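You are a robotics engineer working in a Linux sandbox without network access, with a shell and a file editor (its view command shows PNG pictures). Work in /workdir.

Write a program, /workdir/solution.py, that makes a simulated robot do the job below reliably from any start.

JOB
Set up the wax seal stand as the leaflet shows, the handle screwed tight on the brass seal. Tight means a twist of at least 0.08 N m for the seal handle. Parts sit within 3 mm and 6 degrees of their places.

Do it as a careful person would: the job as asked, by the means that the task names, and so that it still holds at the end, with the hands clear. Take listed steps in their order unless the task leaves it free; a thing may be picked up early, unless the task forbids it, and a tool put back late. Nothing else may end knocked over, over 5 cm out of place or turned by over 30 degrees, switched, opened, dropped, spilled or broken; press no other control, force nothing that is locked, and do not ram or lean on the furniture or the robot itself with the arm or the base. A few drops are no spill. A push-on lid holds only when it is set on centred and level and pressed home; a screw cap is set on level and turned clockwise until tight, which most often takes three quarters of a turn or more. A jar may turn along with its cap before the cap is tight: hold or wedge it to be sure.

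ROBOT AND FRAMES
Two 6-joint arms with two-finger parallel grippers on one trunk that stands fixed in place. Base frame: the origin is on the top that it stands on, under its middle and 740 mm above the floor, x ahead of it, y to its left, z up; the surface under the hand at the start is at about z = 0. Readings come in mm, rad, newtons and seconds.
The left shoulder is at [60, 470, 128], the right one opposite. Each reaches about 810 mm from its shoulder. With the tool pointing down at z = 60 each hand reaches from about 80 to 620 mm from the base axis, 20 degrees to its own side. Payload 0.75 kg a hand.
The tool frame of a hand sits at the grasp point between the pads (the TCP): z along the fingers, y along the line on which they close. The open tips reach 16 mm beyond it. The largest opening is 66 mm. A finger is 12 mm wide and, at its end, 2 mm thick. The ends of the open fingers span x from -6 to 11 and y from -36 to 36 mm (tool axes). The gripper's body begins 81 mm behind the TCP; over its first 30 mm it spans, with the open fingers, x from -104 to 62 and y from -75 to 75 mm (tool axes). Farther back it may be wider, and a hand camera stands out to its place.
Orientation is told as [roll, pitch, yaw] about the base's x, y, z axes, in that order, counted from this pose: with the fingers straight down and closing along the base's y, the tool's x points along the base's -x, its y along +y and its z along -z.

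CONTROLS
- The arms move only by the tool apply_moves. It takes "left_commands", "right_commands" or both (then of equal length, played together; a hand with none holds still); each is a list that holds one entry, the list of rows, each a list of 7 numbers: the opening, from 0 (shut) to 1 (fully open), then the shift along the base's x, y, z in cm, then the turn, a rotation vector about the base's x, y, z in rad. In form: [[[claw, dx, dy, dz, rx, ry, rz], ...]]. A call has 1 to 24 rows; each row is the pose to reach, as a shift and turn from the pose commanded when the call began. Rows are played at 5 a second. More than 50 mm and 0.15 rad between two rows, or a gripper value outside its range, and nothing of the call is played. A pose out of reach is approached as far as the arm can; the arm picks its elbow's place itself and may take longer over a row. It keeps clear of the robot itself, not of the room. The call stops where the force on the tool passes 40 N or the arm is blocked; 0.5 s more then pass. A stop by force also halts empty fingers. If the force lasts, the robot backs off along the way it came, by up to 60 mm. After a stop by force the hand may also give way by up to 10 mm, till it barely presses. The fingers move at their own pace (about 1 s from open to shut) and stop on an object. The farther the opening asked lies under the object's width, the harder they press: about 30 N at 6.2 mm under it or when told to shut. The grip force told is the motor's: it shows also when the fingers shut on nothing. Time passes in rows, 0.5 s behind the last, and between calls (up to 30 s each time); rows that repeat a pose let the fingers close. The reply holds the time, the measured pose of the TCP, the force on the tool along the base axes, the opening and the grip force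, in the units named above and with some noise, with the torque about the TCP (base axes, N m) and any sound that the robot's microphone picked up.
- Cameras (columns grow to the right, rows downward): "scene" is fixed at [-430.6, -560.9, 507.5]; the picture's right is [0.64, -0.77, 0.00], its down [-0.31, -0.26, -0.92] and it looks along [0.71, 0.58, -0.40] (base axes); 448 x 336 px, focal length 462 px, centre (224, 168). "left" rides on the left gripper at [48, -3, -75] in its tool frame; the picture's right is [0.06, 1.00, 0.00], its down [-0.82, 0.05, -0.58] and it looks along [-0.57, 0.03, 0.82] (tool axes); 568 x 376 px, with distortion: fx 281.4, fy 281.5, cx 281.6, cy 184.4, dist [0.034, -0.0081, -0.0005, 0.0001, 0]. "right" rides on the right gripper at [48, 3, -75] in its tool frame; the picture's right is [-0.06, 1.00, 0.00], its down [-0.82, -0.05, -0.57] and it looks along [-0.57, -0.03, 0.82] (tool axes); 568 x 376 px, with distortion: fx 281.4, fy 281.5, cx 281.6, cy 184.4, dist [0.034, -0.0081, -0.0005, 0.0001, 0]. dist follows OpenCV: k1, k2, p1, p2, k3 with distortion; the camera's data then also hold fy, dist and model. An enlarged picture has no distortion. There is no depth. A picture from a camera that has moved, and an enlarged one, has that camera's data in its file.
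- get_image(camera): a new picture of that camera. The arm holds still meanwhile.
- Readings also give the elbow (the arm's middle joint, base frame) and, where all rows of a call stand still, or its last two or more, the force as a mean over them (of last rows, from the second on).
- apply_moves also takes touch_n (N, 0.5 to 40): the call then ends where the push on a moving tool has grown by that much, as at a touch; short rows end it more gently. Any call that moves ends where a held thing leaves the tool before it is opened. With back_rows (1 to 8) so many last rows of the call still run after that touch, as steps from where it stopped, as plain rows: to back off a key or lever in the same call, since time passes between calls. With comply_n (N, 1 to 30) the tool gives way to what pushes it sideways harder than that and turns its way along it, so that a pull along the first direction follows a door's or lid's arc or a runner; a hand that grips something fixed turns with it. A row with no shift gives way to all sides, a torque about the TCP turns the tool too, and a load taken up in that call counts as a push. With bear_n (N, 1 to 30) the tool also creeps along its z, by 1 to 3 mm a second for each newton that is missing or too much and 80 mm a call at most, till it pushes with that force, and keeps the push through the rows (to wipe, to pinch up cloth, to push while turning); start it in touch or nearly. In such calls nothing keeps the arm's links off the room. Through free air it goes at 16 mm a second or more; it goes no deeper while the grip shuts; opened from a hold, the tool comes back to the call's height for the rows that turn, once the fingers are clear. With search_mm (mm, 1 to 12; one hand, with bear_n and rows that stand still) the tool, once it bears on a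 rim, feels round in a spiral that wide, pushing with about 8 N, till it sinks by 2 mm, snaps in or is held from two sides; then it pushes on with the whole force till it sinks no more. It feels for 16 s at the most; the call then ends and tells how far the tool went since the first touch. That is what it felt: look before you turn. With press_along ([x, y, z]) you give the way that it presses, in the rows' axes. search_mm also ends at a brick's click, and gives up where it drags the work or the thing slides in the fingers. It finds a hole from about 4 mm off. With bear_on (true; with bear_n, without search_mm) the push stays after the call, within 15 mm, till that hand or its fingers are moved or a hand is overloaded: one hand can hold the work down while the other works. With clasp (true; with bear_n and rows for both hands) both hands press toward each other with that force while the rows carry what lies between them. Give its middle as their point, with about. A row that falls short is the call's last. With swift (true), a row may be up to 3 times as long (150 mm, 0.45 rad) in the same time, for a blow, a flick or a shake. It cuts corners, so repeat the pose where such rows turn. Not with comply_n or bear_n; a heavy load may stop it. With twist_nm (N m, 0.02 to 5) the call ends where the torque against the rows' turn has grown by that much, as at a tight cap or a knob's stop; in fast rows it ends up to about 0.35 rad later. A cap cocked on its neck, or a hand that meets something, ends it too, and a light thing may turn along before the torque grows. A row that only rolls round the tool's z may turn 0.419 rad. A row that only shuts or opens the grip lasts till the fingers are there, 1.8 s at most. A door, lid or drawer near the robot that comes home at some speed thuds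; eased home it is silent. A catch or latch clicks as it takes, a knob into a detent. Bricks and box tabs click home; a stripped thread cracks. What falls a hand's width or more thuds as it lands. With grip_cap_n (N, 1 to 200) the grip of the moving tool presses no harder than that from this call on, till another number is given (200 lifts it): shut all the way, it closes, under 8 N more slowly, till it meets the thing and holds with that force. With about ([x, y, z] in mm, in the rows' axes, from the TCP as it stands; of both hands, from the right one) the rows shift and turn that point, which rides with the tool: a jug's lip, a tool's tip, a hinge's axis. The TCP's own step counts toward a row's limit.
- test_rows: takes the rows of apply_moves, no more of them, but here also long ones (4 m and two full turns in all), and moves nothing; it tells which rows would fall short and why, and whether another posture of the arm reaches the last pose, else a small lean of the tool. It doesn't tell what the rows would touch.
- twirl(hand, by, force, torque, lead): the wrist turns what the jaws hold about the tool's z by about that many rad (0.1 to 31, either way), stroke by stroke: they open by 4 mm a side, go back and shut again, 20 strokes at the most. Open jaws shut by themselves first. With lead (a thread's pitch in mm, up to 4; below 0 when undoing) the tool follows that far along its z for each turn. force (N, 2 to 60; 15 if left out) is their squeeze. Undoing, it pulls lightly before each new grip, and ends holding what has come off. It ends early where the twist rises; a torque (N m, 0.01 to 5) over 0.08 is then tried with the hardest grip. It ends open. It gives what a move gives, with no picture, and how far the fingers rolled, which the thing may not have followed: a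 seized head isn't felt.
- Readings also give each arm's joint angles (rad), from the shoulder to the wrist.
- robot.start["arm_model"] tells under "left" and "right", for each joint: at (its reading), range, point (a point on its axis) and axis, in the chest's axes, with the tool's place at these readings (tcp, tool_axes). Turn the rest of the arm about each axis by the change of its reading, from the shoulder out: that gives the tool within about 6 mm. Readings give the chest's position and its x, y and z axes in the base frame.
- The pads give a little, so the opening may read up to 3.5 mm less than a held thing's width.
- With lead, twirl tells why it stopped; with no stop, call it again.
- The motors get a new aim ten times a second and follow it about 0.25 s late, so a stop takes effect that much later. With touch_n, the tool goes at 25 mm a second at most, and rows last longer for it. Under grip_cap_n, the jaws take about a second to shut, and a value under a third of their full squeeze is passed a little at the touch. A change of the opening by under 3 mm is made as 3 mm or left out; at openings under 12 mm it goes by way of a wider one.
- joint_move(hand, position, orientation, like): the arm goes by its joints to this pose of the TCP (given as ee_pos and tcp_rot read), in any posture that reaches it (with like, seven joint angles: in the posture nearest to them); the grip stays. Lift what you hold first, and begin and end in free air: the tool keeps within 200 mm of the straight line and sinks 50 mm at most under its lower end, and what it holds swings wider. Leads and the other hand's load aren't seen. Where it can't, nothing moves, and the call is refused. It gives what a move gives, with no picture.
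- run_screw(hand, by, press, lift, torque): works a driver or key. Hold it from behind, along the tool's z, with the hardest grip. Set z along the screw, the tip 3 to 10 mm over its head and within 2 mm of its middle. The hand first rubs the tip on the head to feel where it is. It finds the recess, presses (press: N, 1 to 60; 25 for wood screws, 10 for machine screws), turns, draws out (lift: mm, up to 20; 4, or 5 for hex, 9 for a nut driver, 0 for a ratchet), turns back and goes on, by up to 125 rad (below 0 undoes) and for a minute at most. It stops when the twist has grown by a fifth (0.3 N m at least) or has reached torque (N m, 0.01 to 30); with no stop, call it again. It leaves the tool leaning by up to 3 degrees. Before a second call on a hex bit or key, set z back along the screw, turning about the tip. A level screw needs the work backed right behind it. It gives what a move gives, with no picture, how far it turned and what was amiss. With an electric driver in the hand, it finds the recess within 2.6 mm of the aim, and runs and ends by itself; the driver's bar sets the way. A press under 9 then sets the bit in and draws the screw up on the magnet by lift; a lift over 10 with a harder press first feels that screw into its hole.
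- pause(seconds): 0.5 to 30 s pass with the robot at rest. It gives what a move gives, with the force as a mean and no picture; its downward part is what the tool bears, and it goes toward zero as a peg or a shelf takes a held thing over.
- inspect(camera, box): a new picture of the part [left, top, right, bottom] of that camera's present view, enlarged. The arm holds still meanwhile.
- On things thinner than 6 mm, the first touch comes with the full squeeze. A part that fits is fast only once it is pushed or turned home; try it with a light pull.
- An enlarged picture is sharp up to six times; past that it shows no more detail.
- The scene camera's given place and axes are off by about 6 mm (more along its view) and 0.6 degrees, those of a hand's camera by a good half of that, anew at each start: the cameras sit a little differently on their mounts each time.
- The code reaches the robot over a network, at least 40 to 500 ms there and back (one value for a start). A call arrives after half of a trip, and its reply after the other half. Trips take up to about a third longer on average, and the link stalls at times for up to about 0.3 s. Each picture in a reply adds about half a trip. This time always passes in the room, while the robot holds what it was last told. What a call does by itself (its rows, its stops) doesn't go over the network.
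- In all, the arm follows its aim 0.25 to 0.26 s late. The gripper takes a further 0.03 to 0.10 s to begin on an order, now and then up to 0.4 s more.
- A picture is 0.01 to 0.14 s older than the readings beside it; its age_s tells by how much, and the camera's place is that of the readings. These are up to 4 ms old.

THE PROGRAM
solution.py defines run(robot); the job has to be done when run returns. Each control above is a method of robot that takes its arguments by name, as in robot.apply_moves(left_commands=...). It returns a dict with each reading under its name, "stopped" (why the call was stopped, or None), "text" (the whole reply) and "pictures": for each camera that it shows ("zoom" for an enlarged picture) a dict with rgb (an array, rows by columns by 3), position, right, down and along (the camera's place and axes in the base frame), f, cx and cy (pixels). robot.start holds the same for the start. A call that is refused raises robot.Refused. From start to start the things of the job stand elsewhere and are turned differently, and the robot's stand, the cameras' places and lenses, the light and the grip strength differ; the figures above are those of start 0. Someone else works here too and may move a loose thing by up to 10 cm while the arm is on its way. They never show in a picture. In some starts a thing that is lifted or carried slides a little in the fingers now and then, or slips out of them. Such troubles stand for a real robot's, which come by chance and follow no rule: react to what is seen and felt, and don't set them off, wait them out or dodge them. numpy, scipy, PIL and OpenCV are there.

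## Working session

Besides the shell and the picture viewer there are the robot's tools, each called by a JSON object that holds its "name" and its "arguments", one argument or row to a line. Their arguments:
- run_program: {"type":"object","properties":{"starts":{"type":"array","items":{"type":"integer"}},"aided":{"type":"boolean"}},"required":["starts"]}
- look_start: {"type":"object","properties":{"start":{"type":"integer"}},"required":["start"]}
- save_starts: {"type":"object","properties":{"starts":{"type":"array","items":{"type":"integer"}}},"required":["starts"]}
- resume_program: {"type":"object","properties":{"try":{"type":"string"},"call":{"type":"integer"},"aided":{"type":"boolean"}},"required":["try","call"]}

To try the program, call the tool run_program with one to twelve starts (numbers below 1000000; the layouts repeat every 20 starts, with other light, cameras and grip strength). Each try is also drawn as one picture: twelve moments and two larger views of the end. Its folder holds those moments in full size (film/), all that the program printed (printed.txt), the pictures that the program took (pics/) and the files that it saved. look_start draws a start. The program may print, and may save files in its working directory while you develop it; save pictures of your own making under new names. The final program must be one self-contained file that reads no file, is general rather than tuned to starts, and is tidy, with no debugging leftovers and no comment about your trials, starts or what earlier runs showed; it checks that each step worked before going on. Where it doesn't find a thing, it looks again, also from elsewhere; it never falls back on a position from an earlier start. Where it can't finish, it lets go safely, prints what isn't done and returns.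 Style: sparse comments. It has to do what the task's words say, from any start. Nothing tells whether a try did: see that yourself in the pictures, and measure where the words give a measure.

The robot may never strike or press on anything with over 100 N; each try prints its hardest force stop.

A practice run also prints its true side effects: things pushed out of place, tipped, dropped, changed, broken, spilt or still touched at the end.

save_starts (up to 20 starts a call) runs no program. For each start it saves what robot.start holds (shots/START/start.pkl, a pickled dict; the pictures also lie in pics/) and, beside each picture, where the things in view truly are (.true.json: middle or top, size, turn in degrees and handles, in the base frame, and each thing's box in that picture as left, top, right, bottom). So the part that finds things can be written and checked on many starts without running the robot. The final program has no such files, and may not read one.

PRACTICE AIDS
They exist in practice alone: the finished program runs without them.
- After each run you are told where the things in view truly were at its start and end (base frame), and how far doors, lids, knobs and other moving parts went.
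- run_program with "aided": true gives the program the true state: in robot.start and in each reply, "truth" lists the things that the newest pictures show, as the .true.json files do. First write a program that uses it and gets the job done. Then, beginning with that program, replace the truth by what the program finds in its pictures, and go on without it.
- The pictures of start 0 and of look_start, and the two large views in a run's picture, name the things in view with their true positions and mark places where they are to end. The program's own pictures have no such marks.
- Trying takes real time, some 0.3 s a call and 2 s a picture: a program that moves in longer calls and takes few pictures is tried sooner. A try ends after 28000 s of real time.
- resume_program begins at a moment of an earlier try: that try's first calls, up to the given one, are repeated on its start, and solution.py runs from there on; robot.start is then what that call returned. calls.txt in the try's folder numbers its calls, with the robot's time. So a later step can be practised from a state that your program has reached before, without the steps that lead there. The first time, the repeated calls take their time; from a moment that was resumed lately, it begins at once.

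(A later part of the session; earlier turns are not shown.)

{"name": "run_program", "arguments": {
  "starts": [0,1,3,5,7,8]
}}

```text
start 0: the program ran to its end; ended at 660 s after 319 calls; force stops 0; side effects: none; picture: runs/025_start0/film.png
truly, at the start (base frame, mm): tea light middle [281.0, -31.0, 15.0], turned 124.0 degrees; wax stove middle [317.0, -195.0, 35.0], turned -108.0 degrees; melting spoon middle [261.0, 190.0, 11.0], turned 158.0 degrees; brass seal middle [103.0, -192.0, 21.0], turned 160.0 degrees; seal handle middle [158.0, -219.0, 20.0], turned 135.0 degrees; wax seal stand leaflet middle [481.0, -130.0, 133.0], turned -92.0 degrees; marble stand middle [195.0, -75.0, 47.0], turned -90.0 degrees; wax seal board middle [215.0, -75.0, 10.0], turned -90.0 degrees; jute twine middle [530.0, -505.0, 37.0], turned 90.0 degrees
truly, at the end (base frame, mm): tea light middle [195.0, -75.0, 30.0], turned 118.0 degrees; wax stove middle [195.0, -75.0, 50.0], turned -90.0 degrees; melting spoon middle [332.0, 252.0, 9.0], turned 157.0 degrees; brass seal middle [103.0, -192.0, 21.0], turned 160.0 degrees; seal handle middle [157.0, -221.0, 20.0], turned -165.0 degrees; envelope pack middle [520.0, 415.0, 10.0], turned -83.0 degrees; wax seal stand leaflet middle [481.0, -130.0, 133.0], turned -92.0 degrees; marble stand middle [195.0, -75.0, 47.0], turned -90.0 degrees; wax seal board middle [215.0, -75.0, 10.0], turned -90.0 degrees
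EXC Lost('the spoon was not found')
['the spoon is not in its place', 'the seal is not in its place', 'the handle is not in its place', 'the handle is not screwed tight']

start 1: the program ran to its end; ended at 686 s after 517 calls; force stops 0; side effects: none; picture: runs/025_start1/film.png
truly, at the start (base frame, mm): tea light middle [334.0, 185.0, 15.0], turned -46.0 degrees; wax stove middle [357.0, 35.0, 35.0], turned -45.0 degrees; melting spoon middle [170.0, 222.0, 14.0], turned 7.0 degrees; brass seal middle [132.0, -231.0, 17.0], turned -123.0 degrees; seal handle middle [226.0, -133.0, 20.0], turned -179.0 degrees; wax seal stand leaflet middle [526.0, -28.0, 133.0], turned -89.0 degrees; marble stand middle [245.0, 25.0, 47.0], turned -90.0 degrees; wax seal board middle [265.0, 25.0, 10.0], turned -90.0 degrees; jute twine middle [580.0, -405.0, 37.0], turned 90.0 degrees; envelope pack middle [570.0, 515.0, 10.0], turned -83.0 degrees
truly, at the end (base frame, mm): tea light middle [245.0, 24.0, 30.0], turned -48.0 degrees; wax stove middle [245.0, 25.0, 50.0], turned -90.0 degrees; melting spoon middle [245.0, 69.0, 80.0], turned -90.0 degrees; brass seal middle [245.0, -43.0, 36.0], turned 179.0 degrees; seal handle middle [245.0, -43.0, 75.0], turned -18.0 degrees; jute twine middle [580.0, -405.0, 37.0], turned 90.0 degrees; marble stand middle [245.0, 25.0, 47.0], turned -90.0 degrees; wax seal board middle [265.0, 25.0, 10.0], turned -90.0 degrees; wax seal stand leaflet middle [526.0, -28.0, 133.0], turned -89.0 degrees

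start 3: the program ran to its end; ended at 953 s after 563 calls; force stops 0; side effects: none; picture: runs/025_start3/film.png
truly, at the start (base frame, mm): tea light middle [290.0, 8.0, 15.0], turned -75.0 degrees; wax stove middle [281.0, -138.0, 35.0], turned 162.0 degrees; melting spoon middle [241.0, 254.0, 15.0], turned 14.0 degrees; brass seal middle [125.0, -185.0, 21.0], turned -173.0 degrees; seal handle middle [300.0, -233.0, 17.0], turned -90.0 degrees; wax seal stand leaflet middle [480.0, 91.0, 133.0], turned -86.0 degrees; marble stand middle [195.0, 25.0, 47.0], turned -90.0 degrees; wax seal board middle [215.0, 25.0, 10.0], turned -90.0 degrees; jute twine middle [530.0, -405.0, 37.0], turned 90.0 degrees
truly, at the end (base frame, mm): tea light middle [195.0, 25.0, 30.0], turned -74.0 degrees; wax stove middle [195.0, 26.0, 50.0], turned 180.0 degrees; melting spoon middle [195.0, 69.0, 80.0], turned -90.0 degrees; brass seal middle [195.0, -43.0, 36.0], turned 179.0 degrees; seal handle middle [195.0, -43.0, 75.0], turned -3.0 degrees; jute twine middle [530.0, -405.0, 37.0], turned 90.0 degrees; wax seal stand leaflet middle [480.0, 91.0, 133.0], turned -86.0 degrees; marble stand middle [195.0, 25.0, 47.0], turned -90.0 degrees

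start 5: the program ran to its end; ended at 857 s after 623 calls; force stops 1, the hardest at 40 N; side effects: none; picture: runs/025_start5/film.png
truly, at the start (base frame, mm): tea light middle [327.0, 71.0, 15.0], turned 165.0 degrees; wax stove middle [359.0, -58.0, 35.0], turned 161.0 degrees; melting spoon middle [198.0, 142.0, 15.0], turned 180.0 degrees; brass seal middle [232.0, -211.0, 21.0], turned -25.0 degrees; seal handle middle [285.0, -343.0, 17.0], turned -84.0 degrees; marble stand middle [245.0, -75.0, 47.0], turned -90.0 degrees; wax seal board middle [265.0, -75.0, 10.0], turned -90.0 degrees; wax seal stand leaflet middle [541.0, -165.0, 133.0], turned -97.0 degrees; jute twine middle [580.0, -505.0, 37.0], turned 90.0 degrees
truly, at the end (base frame, mm): tea light middle [244.0, -76.0, 30.0], turned 136.0 degrees; wax stove middle [245.0, -76.0, 50.0], turned 179.0 degrees; melting spoon middle [245.0, -32.0, 80.0], turned -90.0 degrees; brass seal middle [244.0, -144.0, 36.0], turned -2.0 degrees; seal handle middle [244.0, -144.0, 75.0], turned 13.0 degrees; jute twine middle [580.0, -505.0, 37.0], turned 90.0 degrees; wax seal stand leaflet middle [541.0, -165.0, 133.0], turned -97.0 degrees; marble stand middle [244.0, -76.0, 47.0], turned -90.0 degrees; wax seal board middle [265.0, -75.0, 10.0], turned -90.0 degrees

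start 7: the program ran to its end; ended at 1039 s after 596 calls; force stops 0; side effects: none; picture: runs/025_start7/film.png
truly, at the start (base frame, mm): tea light middle [265.0, 135.0, 15.0], turned 14.0 degrees; wax stove middle [310.0, 57.0, 35.0], turned 27.0 degrees; melting spoon middle [106.0, 125.0, 15.0], turned -86.0 degrees; brass seal middle [124.0, -55.0, 21.0], turned 166.0 degrees; seal handle middle [105.0, -250.0, 19.0], turned 7.0 degrees; wax seal stand leaflet middle [505.0, 73.0, 133.0], turned -91.0 degrees; marble stand middle [195.0, -25.0, 47.0], turned -90.0 degrees; wax seal board middle [215.0, -25.0, 10.0], turned -90.0 degrees; envelope pack middle [520.0, 465.0, 10.0], turned -83.0 degrees; jute twine middle [530.0, -455.0, 37.0], turned 90.0 degrees
truly, at the end (base frame, mm): tea light middle [195.0, -25.0, 30.0], turned -26.0 degrees; wax stove middle [195.0, -25.0, 50.0], turned 0.0 degrees; melting spoon middle [195.0, 18.0, 80.0], turned -90.0 degrees; brass seal middle [195.0, -93.0, 36.0], turned 90.0 degrees; jute twine middle [530.0, -455.0, 37.0], turned 90.0 degrees; wax seal stand leaflet middle [505.0, 73.0, 133.0], turned -91.0 degrees; marble stand middle [195.0, -25.0, 47.0], turned -90.0 degrees
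EXC Blocked('there is no free way for the right arm')
['the handle is not in its place', 'the handle is not screwed tight']

start 8: the program ran to its end; ended at 319 s after 203 calls; force stops 0; side effects: none; picture: runs/025_start8/film.png
truly, at the start (base frame, mm): tea light middle [211.0, 230.0, 15.0], turned -34.0 degrees; wax stove middle [295.0, 29.0, 35.0], turned -71.0 degrees; melting spoon middle [121.0, 265.0, 14.0], turned -84.0 degrees; brass seal middle [124.0, -45.0, 21.0], turned 139.0 degrees; seal handle middle [130.0, -195.0, 20.0], turned -64.0 degrees; wax seal stand leaflet middle [481.0, 107.0, 133.0], turned -82.0 degrees; marble stand middle [195.0, 25.0, 47.0], turned -90.0 degrees; wax seal board middle [215.0, 25.0, 10.0], turned -90.0 degrees
truly, at the end (base frame, mm): tea light middle [195.0, 25.0, 30.0], turned -40.0 degrees; wax stove middle [195.0, 25.0, 50.0], turned -90.0 degrees; melting spoon middle [122.0, 266.0, 14.0], turned -84.0 degrees; brass seal middle [124.0, -45.0, 21.0], turned 139.0 degrees; seal handle middle [128.0, -196.0, 20.0], turned -125.0 degrees; jute twine middle [530.0, -405.0, 37.0], turned 90.0 degrees; envelope pack middle [520.0, 515.0, 10.0], turned -83.0 degrees; wax seal stand leaflet middle [481.0, 107.0, 133.0], turned -82.0 degrees; marble stand middle [195.0, 25.0, 47.0], turned -90.0 degrees; wax seal board middle [215.0, 25.0, 10.0], turned -90.0 degrees
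EXC Blocked('there is no free way for the left arm')
['the spoon is not in its place', 'the seal is not in its place', 'the handle is not in its place', 'the handle is not screwed tight']
```

```bash
cd /workdir; ls; wc -l src/*.py; cat mk.sh lg.sh off.py ed.py dp.py; ls runs | tail -20
```

```text
base.py
cal.pkl
dp.py
dv.py
e1.py
e2.py
e3.py
e4.py
e5.py
e6.py
e7.py
ed.py
fake.py
fit0.py
kin0.py
lg.sh
log.txt
m.py
mk.sh
off.py
old
pics
plot.py
runs
shots
solution.py
src
start0
t1.py
t2.py
v
vis0.py
   98 src/a_head.py
  208 src/b_view.py
  262 src/c_arm.py
  257 src/d_parts.py
   64 src/dev_collect.py
   24 src/dev_fric.py
   40 src/dev_geo.py
   41 src/dev_ins.py
   39 src/dev_land.py
   15 src/dev_mount.py
   21 src/dev_roll.py
   23 src/dev_slip.py
   49 src/dev_twist.py
   76 src/e_room.py
  563 src/f_job.py
   99 src/z_log.py
 1879 total
#!/bin/sh
cd /workdir; cat src/a_head.py src/b_view.py src/c_arm.py src/d_parts.py src/e_room.py src/f_job.py "$@" > solution.py; python3 -c "import solution" 
#!/bin/sh
# usage: lg.sh run from to [grep -v pattern]
awk -v a=${2:-0} -v b=${3:-99999} '$1+0>=a && $1+0<=b && $1 ~ /^[0-9]+$/' /workdir/runs/$1/log.txt | grep -Ev "${4:-straight|  fit |refix|grip ->|NOT FIXED}" | sed 's/  */ /g; s/\[ /[/g; s/ stand \[.*//' | cut -c1-${5:-170}
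import sys,pickle,time,numpy as np
exec(''.join(open('src/%s.py'%n).read() for n in 'a_head b_view c_arm d_parts e_room f_job'.split()))
np.set_printoptions(suppress=True,linewidth=200,precision=2)
BY={p.name:p for p in PARTS}
def load(run):
    st=pickle.load(open('runs/%s/state.pkl'%run,'rb'))
    class R: pass
    r=R(); r.start=st['start']; j=Job(r)
    for a,(c,q,w) in zip(j.arms,st['arms']): a.cal,a.q,a.width=c,q,w
    j.places={BY[n]:Pose(*p) for n,p in st['places'].items()}; j.seated=[BY[n] for n in st['seated']]
    return j
def why(j,arm,qs,blocks,width=66):
    balls=hand_balls(width); out=[]
    for q in qs:
        P=arm.tool(q)(balls[:,:3]); fo,ha=arm_balls(arm,q)
        d=np.array([b.distance(P)-balls[:,3] for b in blocks]); i,k=np.unravel_index(d.argmin(),d.shape)
        d2=np.array([b.distance(fo)-45 for b in blocks]); i2=d2.min(1).argmin()
        o=j.other(arm); th=np.concatenate(arm_balls(o,o.q)); el=arm.chain(q)[2][2]
        print(q,arm.tool(q).p.round(),'hand %.0f blk %s ball %s | fore %.0f %s | elbow %.0f | other %.0f'%(d.min(),blocks[i].pose.p.round(),balls[k],d2.min(),blocks[i2].pose.p.round(),55-arm.sign*(el[1]-arm.points[1,1]),norm(np.r_[fo,ha][:,None]-th).min()-100))
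def sub(f,a,b,n=1):
    f='/workdir/src/%s.py'%f
    s=open(f).read(); assert s.count(a)>=1,(f,a); open(f,'w').write(s.replace(a,b) if n==0 else s.replace(a,b,n))
def cut(f,a,b,new):
    f='/workdir/src/%s.py'%f
    s=open(f).read(); i=s.index(a); k=s.index(b,i); open(f,'w').write(s[:i]+new+s[k:])
from dv import *
exec(open('src/d_parts.py').read()+open('src/e_room.py').read())
NAMES={'tea light':TEA_LIGHT,'wax stove':STOVE,'melting spoon':SPOON,'brass seal':SEAL,'seal handle':HANDLE}
def mk2(e):
    v=mk(e); tool=Pose(*e['tool'])
    for pc in finger_points(e['width'],FINGER[:6]): v.cover(tool(pc),int(4*v.f/90))
    return v
def crop(view,shape,pose,size=200,half=None):
    uv=view.project(pose(shape.points)); c=(uv.min(0)+uv.max(0))/2; h=half or np.ptp(uv,axis=0).max()*.7+8; k=size/2/h
    M=np.array([[k,0,size/2-k*c[0]],[0,k,size/2-k*c[1]]]); im=cv2.warpAffine(view.rgb[...,::-1].astype('u1'),M,(size,size),flags=cv2.INTER_CUBIC)
    for u in view.project(pose(shape.outline(view,pose,120)[0])): cv2.circle(im,tuple((M@[*u,1]).round().astype(int)),1,(0,255,0),-1)
    return im
def views(run,pred=lambda e:True):
    out=[]
    for e in pickle.load(open('runs/%s/views.pkl'%run,'rb')):
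        if pred(e):
            v=mk(e); v.tool=Pose(*e['tool']); v.grey=e['grey']; v.e=e; v.call=e['call']; v.hold=e['hold'] and Pose(*e['hold'])
            for pc in finger_points(e['width'],FINGER[:6]): v.cover(v.tool(pc),int(v.f/90))
            out.append(v)
    return out
def bgr(v):
    im=v.rgb[...,::-1].astype('u1').copy(); cv2.putText(im,str(v.call),(5,20),0,.7,(255,0,255),2); return im
def P(p): return '%s %s'%(p.p.round(1),np.degrees(rotvec(p.R)).round(0))
021_start2
021_start9
022_start0
022_start1
022_start10
022_start3
022_start4
022_start5
022_start7
022_start8
023_start0
023_start3
024_start0
024_start3
025_start0
025_start1
025_start3
025_start5
025_start7
025_start8
```

```bash
cd /workdir; cat src/a_head.py src/b_view.py
```

```text
"""Sets up the wax seal stand: tea light, stove, spoon, brass seal, screwed-on handle.

All geometry is in mm in the stand's frame: the origin lies on the table under the round
pocket and y points to the spoon's fork. The hand cameras find their true pose from the
mat's grid, and these fixes calibrate the arms as the job goes on.
"""
import copy
from contextlib import suppress
from functools import cached_property

import cv2
import numpy as np
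from scipy.optimize import least_squares
from scipy.spatial.transform import Rotation

X, Y, Z = np.eye(3)
DEG = np.pi / 180
DOWN = np.diag([-1.0, 1.0, -1.0])

MAT_Z = 8.0
MAT_MID = np.array([20.0, 0.0])
MAT_HALF = np.array([120.0, 260.0])
BOLD_LINES = np.array([4, 1])
STAND_Z = 30.0
POCKET_Z = 23.0
STAND_HALF = np.array([40.0, 96.0])


class Trouble(Exception):
    """A step did not work."""


class Blocked(Trouble):
    """A move was not begun, as something is in its way."""


class Lost(Trouble):
    """A part is nowhere to be seen, or out of reach."""


def norm(v):
    return np.linalg.norm(v, axis=-1)


def unit(v):
    return v / np.maximum(norm(v), 1e-9)[..., None]


def rot(v):
    v = np.array(v, float)
    return Rotation.from_rotvec(v.reshape(-1, 3)).as_matrix().reshape(v.shape + (3,))


def rotvec(R):
    return Rotation.from_matrix(R.reshape(-1, 3, 3).copy()).as_rotvec().reshape(R.shape[:-1])


def angle(a, b):
    return np.arccos(np.clip((unit(a) * unit(b)).sum(-1), -1, 1))


def facing(yaw, lean=0.0):
    """Tool axes with the camera looking toward yaw; lean tips its view toward the vertical."""
    return rot(Z * yaw) @ rot(Y * lean) @ DOWN


class Pose:
    """A rigid pose, or an array of them."""

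    def __init__(self, p=(0, 0, 0), R=np.eye(3)):
        self.p, self.R = np.array(p, float), np.array(R, float)

    def __matmul__(self, other):
        return Pose(self.p + (self.R @ other.p[..., None])[..., 0], self.R @ other.R)

    def __getitem__(self, i):
        return Pose(self.p[i], self.R[i])

    def __call__(self, points):
        return points @ np.swapaxes(self.R, -1, -2) + self.p[..., None, :]

    def inv(self):
        Rt = np.swapaxes(self.R, -1, -2)
        return Pose(-(Rt @ self.p[..., None])[..., 0], Rt)

    def moved(self, shift=(0, 0, 0), turn=(0, 0, 0)):
        return Pose(self.p + shift, rot(turn) @ self.R)

    def to(self, other):
        """Shift and rotation vector that lead to the other pose."""
        turn = rotvec(other.R @ np.swapaxes(self.R, -1, -2))
        return np.concatenate([other.p - self.p, turn], -1)

    @staticmethod
    def stack(poses):
        return Pose([a.p for a in poses], [a.R for a in poses])



GREY, PALE, WOOD, GOLD, COPPER, BROWN, WAX, DARK = range(8)
# Each colour as a line in the plane of log(red / green) and log(green / blue).
HUES = np.array([[[-0.04, -0.04], [0.06, 0.06]], [[0, 0.02], [0.08, 0.13]], [[0.14, 0.27], [0.26, 0.45]],
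                 [[0.02, 0.5], [0.36, 1.05]], [[0.45, 0.42], [0.8, 0.78]], [[0.22, 0.06], [0.58, 0.23]],
                 [[0.6, 0.01], [1.4, -0.22]]], np.float32)
class View:
    """One picture with its camera. `hidden` marks what the fingers cover."""

    def __init__(self, pic):
        self.picture, self.rgb = pic, np.asarray(pic["rgb"], np.float32)
        self.h, self.w = self.rgb.shape[:2]
        self.f = pic["f"]
        self.K = np.array([[self.f, 0, pic["cx"] - 0.5], [0, pic.get("fy", self.f), pic["cy"] - 0.5], [0, 0, 1]])
        self.dist = np.array(pic.get("dist", np.zeros(5)), float)
        u, _, vt = np.linalg.svd(np.array([pic["right"], pic["down"], pic["along"]]).T)
        self.cam = Pose(pic["position"], u @ vt)
        self.hidden = np.zeros((self.h, self.w), np.uint8)
        self.fixed, self.frame = False, Pose()
        self.grey = np.ones(3)

    @cached_property
    def colours(self):
        """How far each pixel belongs to each of the HUES."""
        log = np.log((cv2.GaussianBlur(self.rgb, (0, 0), 0.8) + 4) / self.grey).astype(np.float32)
        hue = np.stack([log[..., 0] - log[..., 1], log[..., 1] - log[..., 2]], -1)
        near = []
        for a, b in HUES:
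            t = np.clip((hue - a) @ (b - a) / ((b - a) @ (b - a)), 0, 1)
            near.append(1 / (1 + (norm(hue - a - t[..., None] * (b - a)) / 0.05) ** 4))
        near = np.stack(near, -1)
        bright = np.clip((log.mean(2) - np.log(np.percentile(self.rgb, 97))) / 0.15 + 3.3, 0, 1)
        near[..., PALE] *= bright
        near[..., GREY] *= 1 - bright
        near /= near.sum(-1, keepdims=True) + 0.003
        near[..., GOLD] = np.maximum(near[..., GOLD], 0.4 * (self.rgb[..., :2].min(2) > 246))
        dark = np.clip((50 - self.rgb.max(2)) / 20 + 0.5, 0, 1)[..., None]
        return np.concatenate([near * (1 - 0.5 * dark), dark], -1).astype(np.float32)

    @cached_property
    def tones(self):
        """The picture with its contrasts evened out, for finding edges."""
        root = np.sqrt(cv2.GaussianBlur(self.rgb, (0, 0), 0.7) + 8)
        return 2 * root - root.mean(2, keepdims=True)

    def within(self, frame):
        view = copy.copy(self)
        view.cam, view.frame = frame.inv() @ self.cam, frame
        return view

    def project(self, points):
        c = (points - self.cam.p) @ self.cam.R
        depth = np.maximum(c[..., 2], 1.0)
        x, y = c[..., 0] / depth, c[..., 1] / depth
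        k1, k2, p1, p2 = self.dist[:4]
        r2 = np.minimum(x * x + y * y, 3)
        g = 1 + k1 * r2 + k2 * r2 * r2
        u = x * g + 2 * p1 * x * y + p2 * (r2 + 2 * x * x)
        v = y * g + 2 * p2 * x * y + p1 * (r2 + 2 * y * y)
        return np.stack([u, v], -1) * np.diag(self.K)[:2] + self.K[:2, 2]

    def rays(self, uv):
        xy = cv2.undistortPoints(np.array(uv, float).reshape(-1, 1, 2), self.K, self.dist)
        return np.c_[xy.reshape(-1, 2), np.ones(len(xy))]

    def on_level(self, uv, z):
        d = self.rays(uv) @ self.cam.R.T
        return self.cam.p + d * ((z - self.cam.p[2]) / np.minimum(d[:, 2], -1e-3))[:, None]

    def pick(self, image, uv):
        u = np.clip(uv[..., 0] + 0.5, 0, self.w - 1).astype(int)
        return image[np.clip(uv[..., 1] + 0.5, 0, self.h - 1).astype(int), u]

    def sample(self, image, uv):
        u, v = np.clip(uv[..., 0], 0, self.w - 1.001), np.clip(uv[..., 1], 0, self.h - 1.001)
        i, j = v.astype(int), u.astype(int)
        a, b = (v - i)[..., None], (u - j)[..., None]
        return ((1 - a) * ((1 - b) * image[i, j] + b * image[i, j + 1])
                + a * ((1 - b) * image[i + 1, j] + b * image[i + 1, j + 1]))

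    def shows(self, uv):
        inside = (uv > 2).all(-1) & (uv < [self.w - 3, self.h - 3]).all(-1)
        return inside & (self.pick(self.hidden, uv) == 0)

    def cover(self, points, margin):
        hull = cv2.convexHull(np.clip(self.project(points), -5000, 5000).astype(np.int32))
        cv2.fillConvexPoly(self.hidden, hull, 1)
        cv2.polylines(self.hidden, [hull], True, 1, 2 * margin + 1)


def grid_lines(view, anywhere):
    """Pixels on thin bright lines of a grey ground: place, direction across, strength."""
    g = cv2.GaussianBlur(np.log(view.rgb.mean(2) + 12), (0, 0), 1.3)
    gy, gx = np.gradient(g)
    gxy, gxx = np.gradient(gx)
    gyy = np.gradient(gy)[0]
    spread = np.hypot((gxx - gyy) / 2, gxy)
    peak = spread - (gxx + gyy) / 2
    a = np.arctan2(-2 * gxy, gyy - gxx) / 2
    off = (gx * np.cos(a) + gy * np.sin(a)) / np.maximum(peak, 1e-9)
    calm = cv2.dilate(np.hypot(gx, gy), np.ones((7, 7), np.uint8)) < 0.09
    soft = cv2.GaussianBlur(view.rgb, (0, 0), 1.5)
    grey = (np.ptp(soft, axis=2) < 0.36 * soft.max(2)) & (soft.mean(2) > 25)
    line = (np.abs(off) < 0.6) & (peak > 0.0015) & (np.abs(2 * spread - peak) < 0.45 * peak)
    v, u = np.nonzero(line & calm & grey)
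    if len(u) == 0:
        return np.zeros((0, 2)), np.zeros((0, 2)), np.zeros(0)
    across = np.c_[np.cos(a[v, u]), np.sin(a[v, u])]
    uv = np.c_[u, v] + across * off[v, u, None]
    ground = view.on_level(uv, MAT_Z)
    ray = ground - view.cam.p
    keep = view.shows(uv) & (-10 * view.f * ray[:, 2] > 6.5 * norm(ray) ** 2)
    if not anywhere:
        keep &= (np.abs(ground[:, :2] - MAT_MID) < MAT_HALF - 8).all(1)
        for level in (ground, view.on_level(uv, STAND_Z)):
            keep &= (np.abs(level[:, :2]) > STAND_HALF + 1).any(1)
    return uv[keep], across[keep], peak[v, u][keep]


def fit_grid(rays, planes, weight, cam, turn_sd, height_span):
    """Camera pose, up to whole cells, that lays the line pixels on the 10 mm grid."""
    R = cam.R
    for tol in (0.15, 0.1, 0.07, 0.05, 0.05):
        n = planes @ R.T
        crossing = (np.abs(n[:, 1]) > np.abs(n[:, 0])).astype(int)
        along = np.eye(3)[1 - crossing]
        miss, J = (n * along).sum(1), np.cross(n, along)
        w = weight / (1 + (miss / tol) ** 2) ** 2 / 0.15 ** 2
        pull = (J.T * w) @ miss + rotvec(R @ cam.R.T) / turn_sd ** 2
        R = rot(-np.linalg.solve((J.T * w) @ J + np.eye(3) / turn_sd ** 2, pull)) @ R
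    weight = weight * (np.abs(miss) < 0.15)
    rows, height = np.arange(len(rays)), cam.p[2] - MAT_Z
    d = rays @ R.T
    slope = d[:, :2] / -d[:, 2:]
    far = norm(slope - np.median(slope, 0)) * height
    heights = height + np.arange(-height_span, height_span + 0.1, 0.5)
    wave = np.exp(0.2j * np.pi * heights[:, None] * slope[rows, crossing]) * weight / (1 + (far / 70) ** 2)
    wave = np.stack([wave[:, crossing == k].sum(1) for k in (0, 1)], 1)
    best = np.argmax(np.abs(wave).sum(1))
    p = np.r_[-np.angle(wave[best]) / (0.2 * np.pi), heights[best] + MAT_Z]
    p[:2] += 10 * np.round((cam.p[:2] - p[:2]) / 10)
    for reach, tol in ((50, 2), (70, 1.5), (100, 1.2), (150, 1), (300, 0.7), (300, 0.5), (300, 0.4)):
        d = rays @ R.T
        d *= ((MAT_Z - p[2]) / d[:, 2])[:, None]
        at = (p + d)[rows, crossing]
        miss = (at + 5) % 10 - 5
        g = np.eye(3)[crossing] - np.outer(d[rows, crossing] / d[:, 2], Z)
        J = np.c_[g, np.cross(d, g)]
        w = weight / (1 + (miss / tol) ** 2) ** 2 / (1 + (far / reach) ** 4) / norm(g) ** 2
        info = (J.T * w) @ J + np.diag([0.01] * 3 + [1000] * 3)
        step = np.linalg.solve(info, -(J.T * w) @ miss)
        p, R = p + step[:3], rot(step[3:]) @ R
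    good = (np.abs(miss) < 0.6) & (weight > 0)
    share = min((weight * good)[crossing == k].sum() / (weight[crossing == k].sum() + 12) for k in (0, 1))
    return share, Pose(p, R), np.linalg.inv(info) * 0.5, good, crossing, np.round(at / 10).astype(int)


def fix_on_mat(view, rough, anywhere=False):
    """True camera pose and its covariance from the mat's grid, or None."""
    uv, across, strength = grid_lines(view, anywhere)
    if len(uv) < 150:
        return None
    rays = view.rays(uv)
    planes = unit(np.cross(rays, view.rays(uv + across[:, ::-1] * [1, -1])))
    weight = np.minimum(strength / np.percentile(strength, 80), 1)
    tries = [np.zeros(3)] + ([0.04 * X, -0.04 * X, 0.04 * Y, -0.04 * Y] if rough else [])
    turn_sd, span = (0.04, 25) if rough else (0.004, 5)
    fits = [fit_grid(rays, planes, weight, view.cam.moved(turn=t), turn_sd, span) for t in tries]
    share, cam, cov, good, crossing, number = max(fits, key=lambda fit: fit[0])
    if share < 0.6:
        return None
    if rough:
        for k in (0, 1):
            sets = [strength[good & (crossing == k) & (number % 5 == j)] for j in range(5)]
            bold = np.array([s.sum() / (len(s) + 3) for s in sets])
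            if bold.max() < 1.2 * np.sort(bold)[-2]:
                return None
            cam.p[k] += 10 * (BOLD_LINES[k] - bold.argmax())
            cam.p[k] += 50 * np.round((view.cam.p[k] - cam.p[k]) / 50)
    elif norm(cam.p - view.cam.p) > 4 or norm(view.cam.to(cam)[3:]) > 1.5 * DEG:
        return None
    return cam, cov




def mat_colour(view, otherwise):
    """The colour cast of the picture, from the grey of the mat."""
    cells = np.mgrid[-90:131:8, -250:251:8].reshape(2, -1).T
    cells = cells[(np.abs(cells) > STAND_HALF + 20).any(1)]
    uv = view.project(np.c_[cells, np.full(len(cells), MAT_Z)])
    rgb = view.pick(view.rgb, uv[view.shows(uv)]) + 4
    rgb = rgb[np.ptp(rgb, axis=1) < 0.3 * rgb.max(1)]
    return np.median(rgb / rgb.mean(1, keepdims=True), 0) * [1.015, 1, 0.985] if len(rgb) > 40 else otherwise


def stand_offset(view):
    """Where the stand's origin lies, in whole 50 mm squares, in a view that is fixed on the grid only."""
    cells = np.mgrid[-125:170:10, -295:300:10].reshape(2, -1).T
    kind = (np.abs(cells - MAT_MID) < MAT_HALF).all(1) * 1 + (np.abs(cells) < STAND_HALF).all(1)
    offsets = np.mgrid[0:551:50, -350:351:50, 0:1].reshape(3, -1).T
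    uv = view.project(np.c_[cells, np.array([0, MAT_Z, STAND_Z])[kind]] + offsets[:, None])
    soft = cv2.GaussianBlur(view.rgb, (0, 0), 2)
    log = np.log(soft / np.median(view.pick(soft, grid_lines(view, True)[0]), 0) + 0.02)
    seen = np.where(log[..., 0] - log[..., 2] > 0.28, 0, np.where(log.mean(2) > 0.35, 2, 1))
    score = (np.where(view.pick(seen, uv) == kind, 1, -1) * view.shows(uv) * np.where(kind == 2, 3, 1)).sum(1)
    second, best = np.argsort(score)[-2:]
    return offsets[best] if score[best] > max(score[second] + 40, 250) else None
```

```bash
cd /workdir; cat src/c_arm.py
```

```text
JOINTS = [0, 1, 3, 4, 5, 6]
# Joint offsets, sag of the joints, camera mount (shift, turn), base (shift, yaw).
CAL_MEAN = np.r_[np.zeros(6), np.array([0, 0, 0.3, -0.8, -0.7, 0]) * DEG, np.zeros(10)]
CAL_SD = np.r_[np.array([1.5, 1, 1, 3, 2, 3, 0.01, 0.4, 0.8, 0.7, 0.5, 0.01]) * DEG,
               [3.5] * 3, [0.4 * DEG] * 3, 15, 15, 0.5, 1.5 * DEG]
PLAY = np.array([0.18, 0.9, 0.4, 0.2, 0.3, 0.2]) * DEG
FULL_OPENING = 66.0
# Cuts through a finger: z, x from, x to, y from, y to (y counted from the pad's face).
FINGER = np.array([[16, -1.6, 8.4, 0, 1.5], [8, -2.9, 10, 0, 5], [0, -4.3, 11.6, 0, 8.6], [-12, -6.3, 13.9, 0, 14],
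                   [-25, -9, 17, 0, 20], [-42, -13, 21, 0, 28], [-60, -18, 28, 0, 28]])
# The gripper's body as balls: x, y, z, radius.
BODY = np.array([[-6, y, -95, 36] for y in (-58, -29, 0, 29, 58)]
                + [[50, 0, -86, 20], [-92, 0, -120, 42], [-55, 0, -125, 28], [0, 0, -150, 50], [0, 0, -200, 50]], float)


def finger_points(width, cuts=FINGER):
    one = np.array([[x, y, c[0]] for c in cuts for x in (c[1], (c[1] + c[2]) / 2, c[2]) for y in c[3:]])
    return [(one + Y * width / 2) * [1, side, 1] for side in (1, -1)]


class Arm:
    """One arm: calibrated kinematics, its camera, and moves that allow for joint friction."""

    def __init__(self, robot, side):
        self.robot, self.side = robot, side
        self.sign = 1 if side == "left" else -1
        start = robot.start
        model = start["arm_model"][side]
        chest = Pose(start["chest position"], np.array(start["chest axes"]).T)
        self.q_ref = np.array(model["at"])[JOINTS]
        self.points = chest(np.array(model["point"])[JOINTS])
        self.axes = unit(np.array(model["axis"])[JOINTS]) @ chest.R.T
        self.limits = np.array(model["range"])[JOINTS]
        self.tool_ref = chest @ Pose(model["tcp"], rot(rotvec(np.array(model["tool_axes"]).T)))
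        self.cal, self.cal_mean, self.cal_sd = CAL_MEAN.copy(), CAL_MEAN.copy(), CAL_SD.copy()
        self.fixes, self.grey = [], np.ones(3)
        self.lag, self.play = np.zeros(6), PLAY.copy()
        self.opening, self.spindle = FULL_OPENING, -Z
        self.read(start)
        self.mount = self.chain(self.q)[0].inv() @ View(start["pictures"][side]).cam

    def chain(self, q):
        """Uncalibrated tool pose with the joints' axes and places, in the base frame."""
        turns = rot(self.axes * (q - self.q_ref)[..., None])
        frame = Pose(np.zeros(q.shape[:-1] + (3,)), np.broadcast_to(np.eye(3), q.shape[:-1] + (3, 3)))
        axes, points = [], []
        for j, at in enumerate(self.points):
            axes.append(frame.R @ self.axes[j])
            points.append(frame.R @ at + frame.p)
            frame = frame @ Pose(at - turns[..., j, :, :] @ at, turns[..., j, :, :])
        return frame @ self.tool_ref, np.stack(axes, -2), np.stack(points, -2)

    def joints_for(self, pose, q, steps=25):
        for _ in range(steps):
            tool, axes, points = self.chain(q)
            miss = tool.to(pose) * [1, 1, 1, 200, 200, 200]
            if np.abs(miss).max() < 0.005:
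                break
            Jt = np.concatenate([np.cross(axes, tool.p[..., None, :] - points), 200 * axes], -1)
            step = np.linalg.solve(Jt @ np.swapaxes(Jt, -1, -2) + 20 * np.eye(6), Jt @ miss[..., None])[..., 0]
            q = q + step / np.maximum(np.abs(step).max(-1, keepdims=True) / 0.6, 1)
        return q, norm(miss) < 0.5

    def errors(self, q, cal):
        tool, axes, points = self.chain(q)
        hand, forearm = (tool.p + points[..., 4, :]) / 2, (points[..., 2, :] + points[..., 4, :]) / 2
        mass = np.stack([forearm] * 2 + [hand] * 4, -2)
        return cal[:6] + cal[6:12] * (axes * np.cross(mass - points, -Z)).sum(-1) / 300

    def base(self, cal=None):
        cal = self.cal if cal is None else cal
        return Pose(cal[18:21], rot(Z * cal[21]))

    def camera_mount(self, cal=None):
        cal = self.cal if cal is None else cal
        return Pose(cal[12:15], rot(cal[15:18])) @ self.mount

    def tool(self, q=None, cal=None):
        """True pose of the TCP."""
        q, cal = self.q if q is None else q, self.cal if cal is None else cal
        return self.base(cal) @ self.chain(q + self.errors(q, cal))[0]

    def solve(self, pose, near=None):
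        """Joint readings that give the true pose, and whether the arm can take them."""
        pose = self.base().inv() @ pose
        if near is None:
            wrist = pose.p - 200 * pose.R[..., 2] - self.points[0]
            q = np.zeros(pose.p.shape[:-1] + (6,)) + [0, 0.4, 1.3, 0, 1.4, 0]
            q[..., 0] = np.arctan2(wrist[..., 1], wrist[..., 0]) * self.axes[0, 2]
            tool, axes, _ = self.chain(q)
            q[..., 5] = (tool.to(pose)[..., 3:] * axes[..., 5, :]).sum(-1)
        else:
            q = np.zeros(pose.p.shape[:-1] + (6,)) + near
        q, ok = self.joints_for(pose, q)
        q = q - self.errors(q - self.cal[:6], self.cal)
        low, high = self.limits[:, 0] + 0.07, self.limits[:, 1] - 0.07
        low[2:5], high[3] = (0.5, -2, 0.2), 2
        if near is None:
            q[..., 5] = (q[..., 5] + np.pi) % (2 * np.pi) - np.pi
        else:
            low, high = np.minimum(low, near - 0.04), np.maximum(high, near + 0.04)
        return q, ok & ((q > low) & (q < high)).all(-1)

    def calibrate(self):
        qs = np.array([fix[0] for fix in self.fixes])
        cams = Pose.stack([fix[1] for fix in self.fixes])
        white = []
        for age, (_, _, cov) in enumerate(self.fixes[::-1]):
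            slack = np.array([0.3] * 3 + [0.07 * DEG] * 3) * (0.3, 0.6, 1, 1.5)[min(age, 3)]
            white.insert(0, np.linalg.cholesky(np.linalg.inv(cov + np.diag(slack ** 2))).T)
        white = np.array(white)

        def misfit(x):
            cal = self.cal_mean + x * self.cal_sd
            miss = (white @ cams.to(self.tool(qs, cal) @ self.camera_mount(cal))[..., None])[..., 0]
            return np.r_[(miss / (1 + (norm(miss) / 6) ** 2)[:, None] ** 0.25).ravel(), x]

        x = least_squares(misfit, (self.cal - self.cal_mean) / self.cal_sd, max_nfev=10).x
        self.cal = self.cal_mean + x * self.cal_sd

    def look(self, box=None):
        if box is None:
            view = View(self.robot.get_image(camera=self.side)["pictures"][self.side])
        else:
            view = View(self.robot.inspect(camera=self.side, box=box)["pictures"]["zoom"])
        view.q, view.width, view.grey = self.q, self.width, self.grey
        self.place_view(view)
        return view

    def place_view(self, view):
        view.tool = self.tool(view.q)
        view.cam = view.tool @ self.camera_mount()
        view.hidden[:] = 0
        margin = 9 if self.cal_sd[12] > 1 else 1
        for piece in finger_points(view.width, FINGER[:6]):
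            view.cover(view.tool(piece), int(margin * view.f / 90))

    def fix(self, view):
        """Calibrates the arm with the view, if that shows enough of the mat."""
        fix = fix_on_mat(view, False) if len(self.fixes) > 2 else None
        fix = fix or fix_on_mat(view, True)
        if fix and len(self.fixes) > 2 and norm(fix[0].p - view.cam.p) > 12:
            fix = None
        if fix:
            self.fixes = self.fixes[-39:] + [(view.q, *fix)]
            self.calibrate()
            self.place_view(view)
            view.fixed = True
            view.grey = self.grey = 0.6 * self.grey + 0.4 * mat_colour(view, self.grey)
        return view

    def find_fingers(self, views):
        """Corrects the camera's place on the hand by where the open fingertips show."""
        brightest = np.max([view.rgb for view in views], axis=0)
        view = View({**views[0].picture, "rgb": brightest * 80 / np.percentile(brightest.max(2), 70)})
        view.cam = self.camera_mount()
        tips, share = FINGERTIPS.fit([view], Pose(), [5, 5, 5, 0.001, 0.001, 0.001], (6, 5, 4, 3, 2, 1.4, 1, 0.7, 0.5))
        if share > 0.4:
            self.cal[12:15] = self.cal_mean[12:15] = self.cal[12:15] - tips.p
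            self.cal_sd[12:15] = 0.15
            self.calibrate()
        return share > 0.4

    def zoom(self, view, points):
        """An enlarged picture of these points, from where the view was taken."""
        uv, size = view.project(points), np.array([view.w, view.h])
        half = size * np.clip((np.ptp(uv, axis=0) / size).max() / 2 + 0.04, 0.09, 0.5)
        middle = np.clip((uv.min(0) + uv.max(0)) / 2, half, size - half)
        return self.look([int(edge) for edge in np.r_[middle - half, middle + half]])

    def read(self, reply):
        side = self.side
        axes = Rotation.from_euler("xyz", reply[side + "_tcp_rot"]).as_matrix() @ DOWN
        rough = np.array(reply[side + "_joint angles"])[JOINTS]
        self.q = self.joints_for(Pose(reply[side + "_ee_pos"], axes), rough)[0]
        self.width = reply[side + "_grip_width"]
        self.force, self.twist = np.array(reply[side + "_ft_force"]), reply[side + "_torque"][2]
        self.reply = reply

    def send(self, start, poses, **options):
        rows = [[self.opening / FULL_OPENING, *(step[:3] / 10), *step[3:]] for step in map(start.to, poses)]
        rows = [[float(value) for value in row] for row in rows]
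        self.read(self.robot.apply_moves(**{self.side + "_commands": [rows]}, **options))
        self.spindle = rot(rows[-1][4:]) @ self.spindle
        return self.reply["stopped"]

    def anchor(self):
        """Commands a known pose, so that `spindle` is the very axis about which only the wrist turns."""
        pose = self.chain(self.q)[0].moved(8 * Z)
        angles = Rotation.from_matrix(pose.R @ DOWN).as_euler("xyz")
        self.read(self.robot.joint_move(hand=self.side, position=pose.p.tolist(), orientation=angles.tolist(),
                                        like=self.reply[self.side + "_joint angles"]))
        self.spindle, self.lag = pose.R[:, 2], np.zeros(6)
        return self.reply["stopped"]

    def roll(self, turn, step=0.25, **options):
        """Turns the wrist alone; seen from above, a positive turn is clockwise."""
        turns = np.linspace(0, turn, int(abs(turn) / step) + 2)[1:]
        self.lag[5] = np.sign(turn) * self.play[5]
        return self.send(Pose(), [Pose(R=rot(self.spindle * a)) for a in [*turns, turn, turn]], **options)

    def bears_twist(self, least):
        """Whether the wrist keeps up at least this torque, taken over several readings."""
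        twists = [self.twist]
        while len(twists) < 4 and np.mean(twists) > least:
            self.read(self.robot.pause(seconds=0.5))
            twists.append(self.twist)
        return np.mean(twists) > least

    def follow(self, path, pace=30.0, **options):
        """Runs through joint waypoints, leading each joint by its play. Returns why it stopped."""
        q0, lag0 = self.q.copy(), self.lag.copy()
        aims, lag, last = [q0 + lag0], lag0, q0
        for q in path:
            lag = np.clip(lag + 10 * (q - last), -self.play, self.play)
            probes = self.chain(np.linspace(aims[-1], q + lag, 9))[0]
            steps = 8 * probes[:-1].to(probes[1:])
            turn = max(norm(steps[:, 3:]).max(), np.abs(q + lag - aims[-1]).max())
            count = int(max(norm(steps[:, :3]).max() / pace, turn / 0.13)) + 1
            aims += list(np.linspace(aims[-1], q + lag, count + 1)[1:])
            last = q
        poses = self.chain(np.array(aims + [aims[-1]]))[0]
        stopped = None
        for i in range(0, len(aims), 24):
            stopped = self.send(poses[i], [poses[k] for k in range(i + 1, min(i + 24, len(aims)) + 1)], **options)
            if stopped:
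                self.lag = np.zeros(6)
                return stopped
        went = self.q - q0
        behind = aims[-1] - self.q
        sliding = (np.abs(went) > 0.4 * DEG) & (went * lag > 0)
        turned = sliding & (lag * lag0 < -0.9 * self.play ** 2)
        if len(aims) < 4 and np.abs(went).max() < 6 * DEG and not options:
            seen = np.clip(np.abs(behind - lag0) / 2, 0.5 * PLAY, 2 * PLAY)
            self.play = np.where(turned, 0.6 * self.play + 0.4 * seen, self.play)
        self.lag = np.where(sliding, np.sign(lag) * self.play, np.clip(behind, -self.play, self.play))
        return None

    def straight(self, pose, pace=20.0, **options):
        here = self.tool()
        step = here.to(pose)
        count = int(max(norm(step[:3]) / 20, norm(step[3:]) / 0.12)) + 1
        path, q = [], self.q
        for k in range(1, count + 1):
            q, _ = self.solve(here.moved(step[:3] * k / count, step[3:] * k / count), q)
            path.append(q)
        if norm(self.tool(q).to(pose)[:3]) > 3:
            raise Trouble("a pose is out of reach")
        return self.follow(path, pace, **options)

    def settle(self, pose, tolerance, tries=4):
        """Corrects the tool's place until it lies within the tolerances along x, y and z."""
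        for _ in range(tries):
            if (np.abs(self.tool().to(pose)[:3]) < tolerance).all():
                break
            self.straight(pose)

    def grip(self, opening, **options):
        self.opening = float(np.clip(opening, 0, FULL_OPENING))
        return self.send(Pose(), [Pose()] * 2, **options)
```

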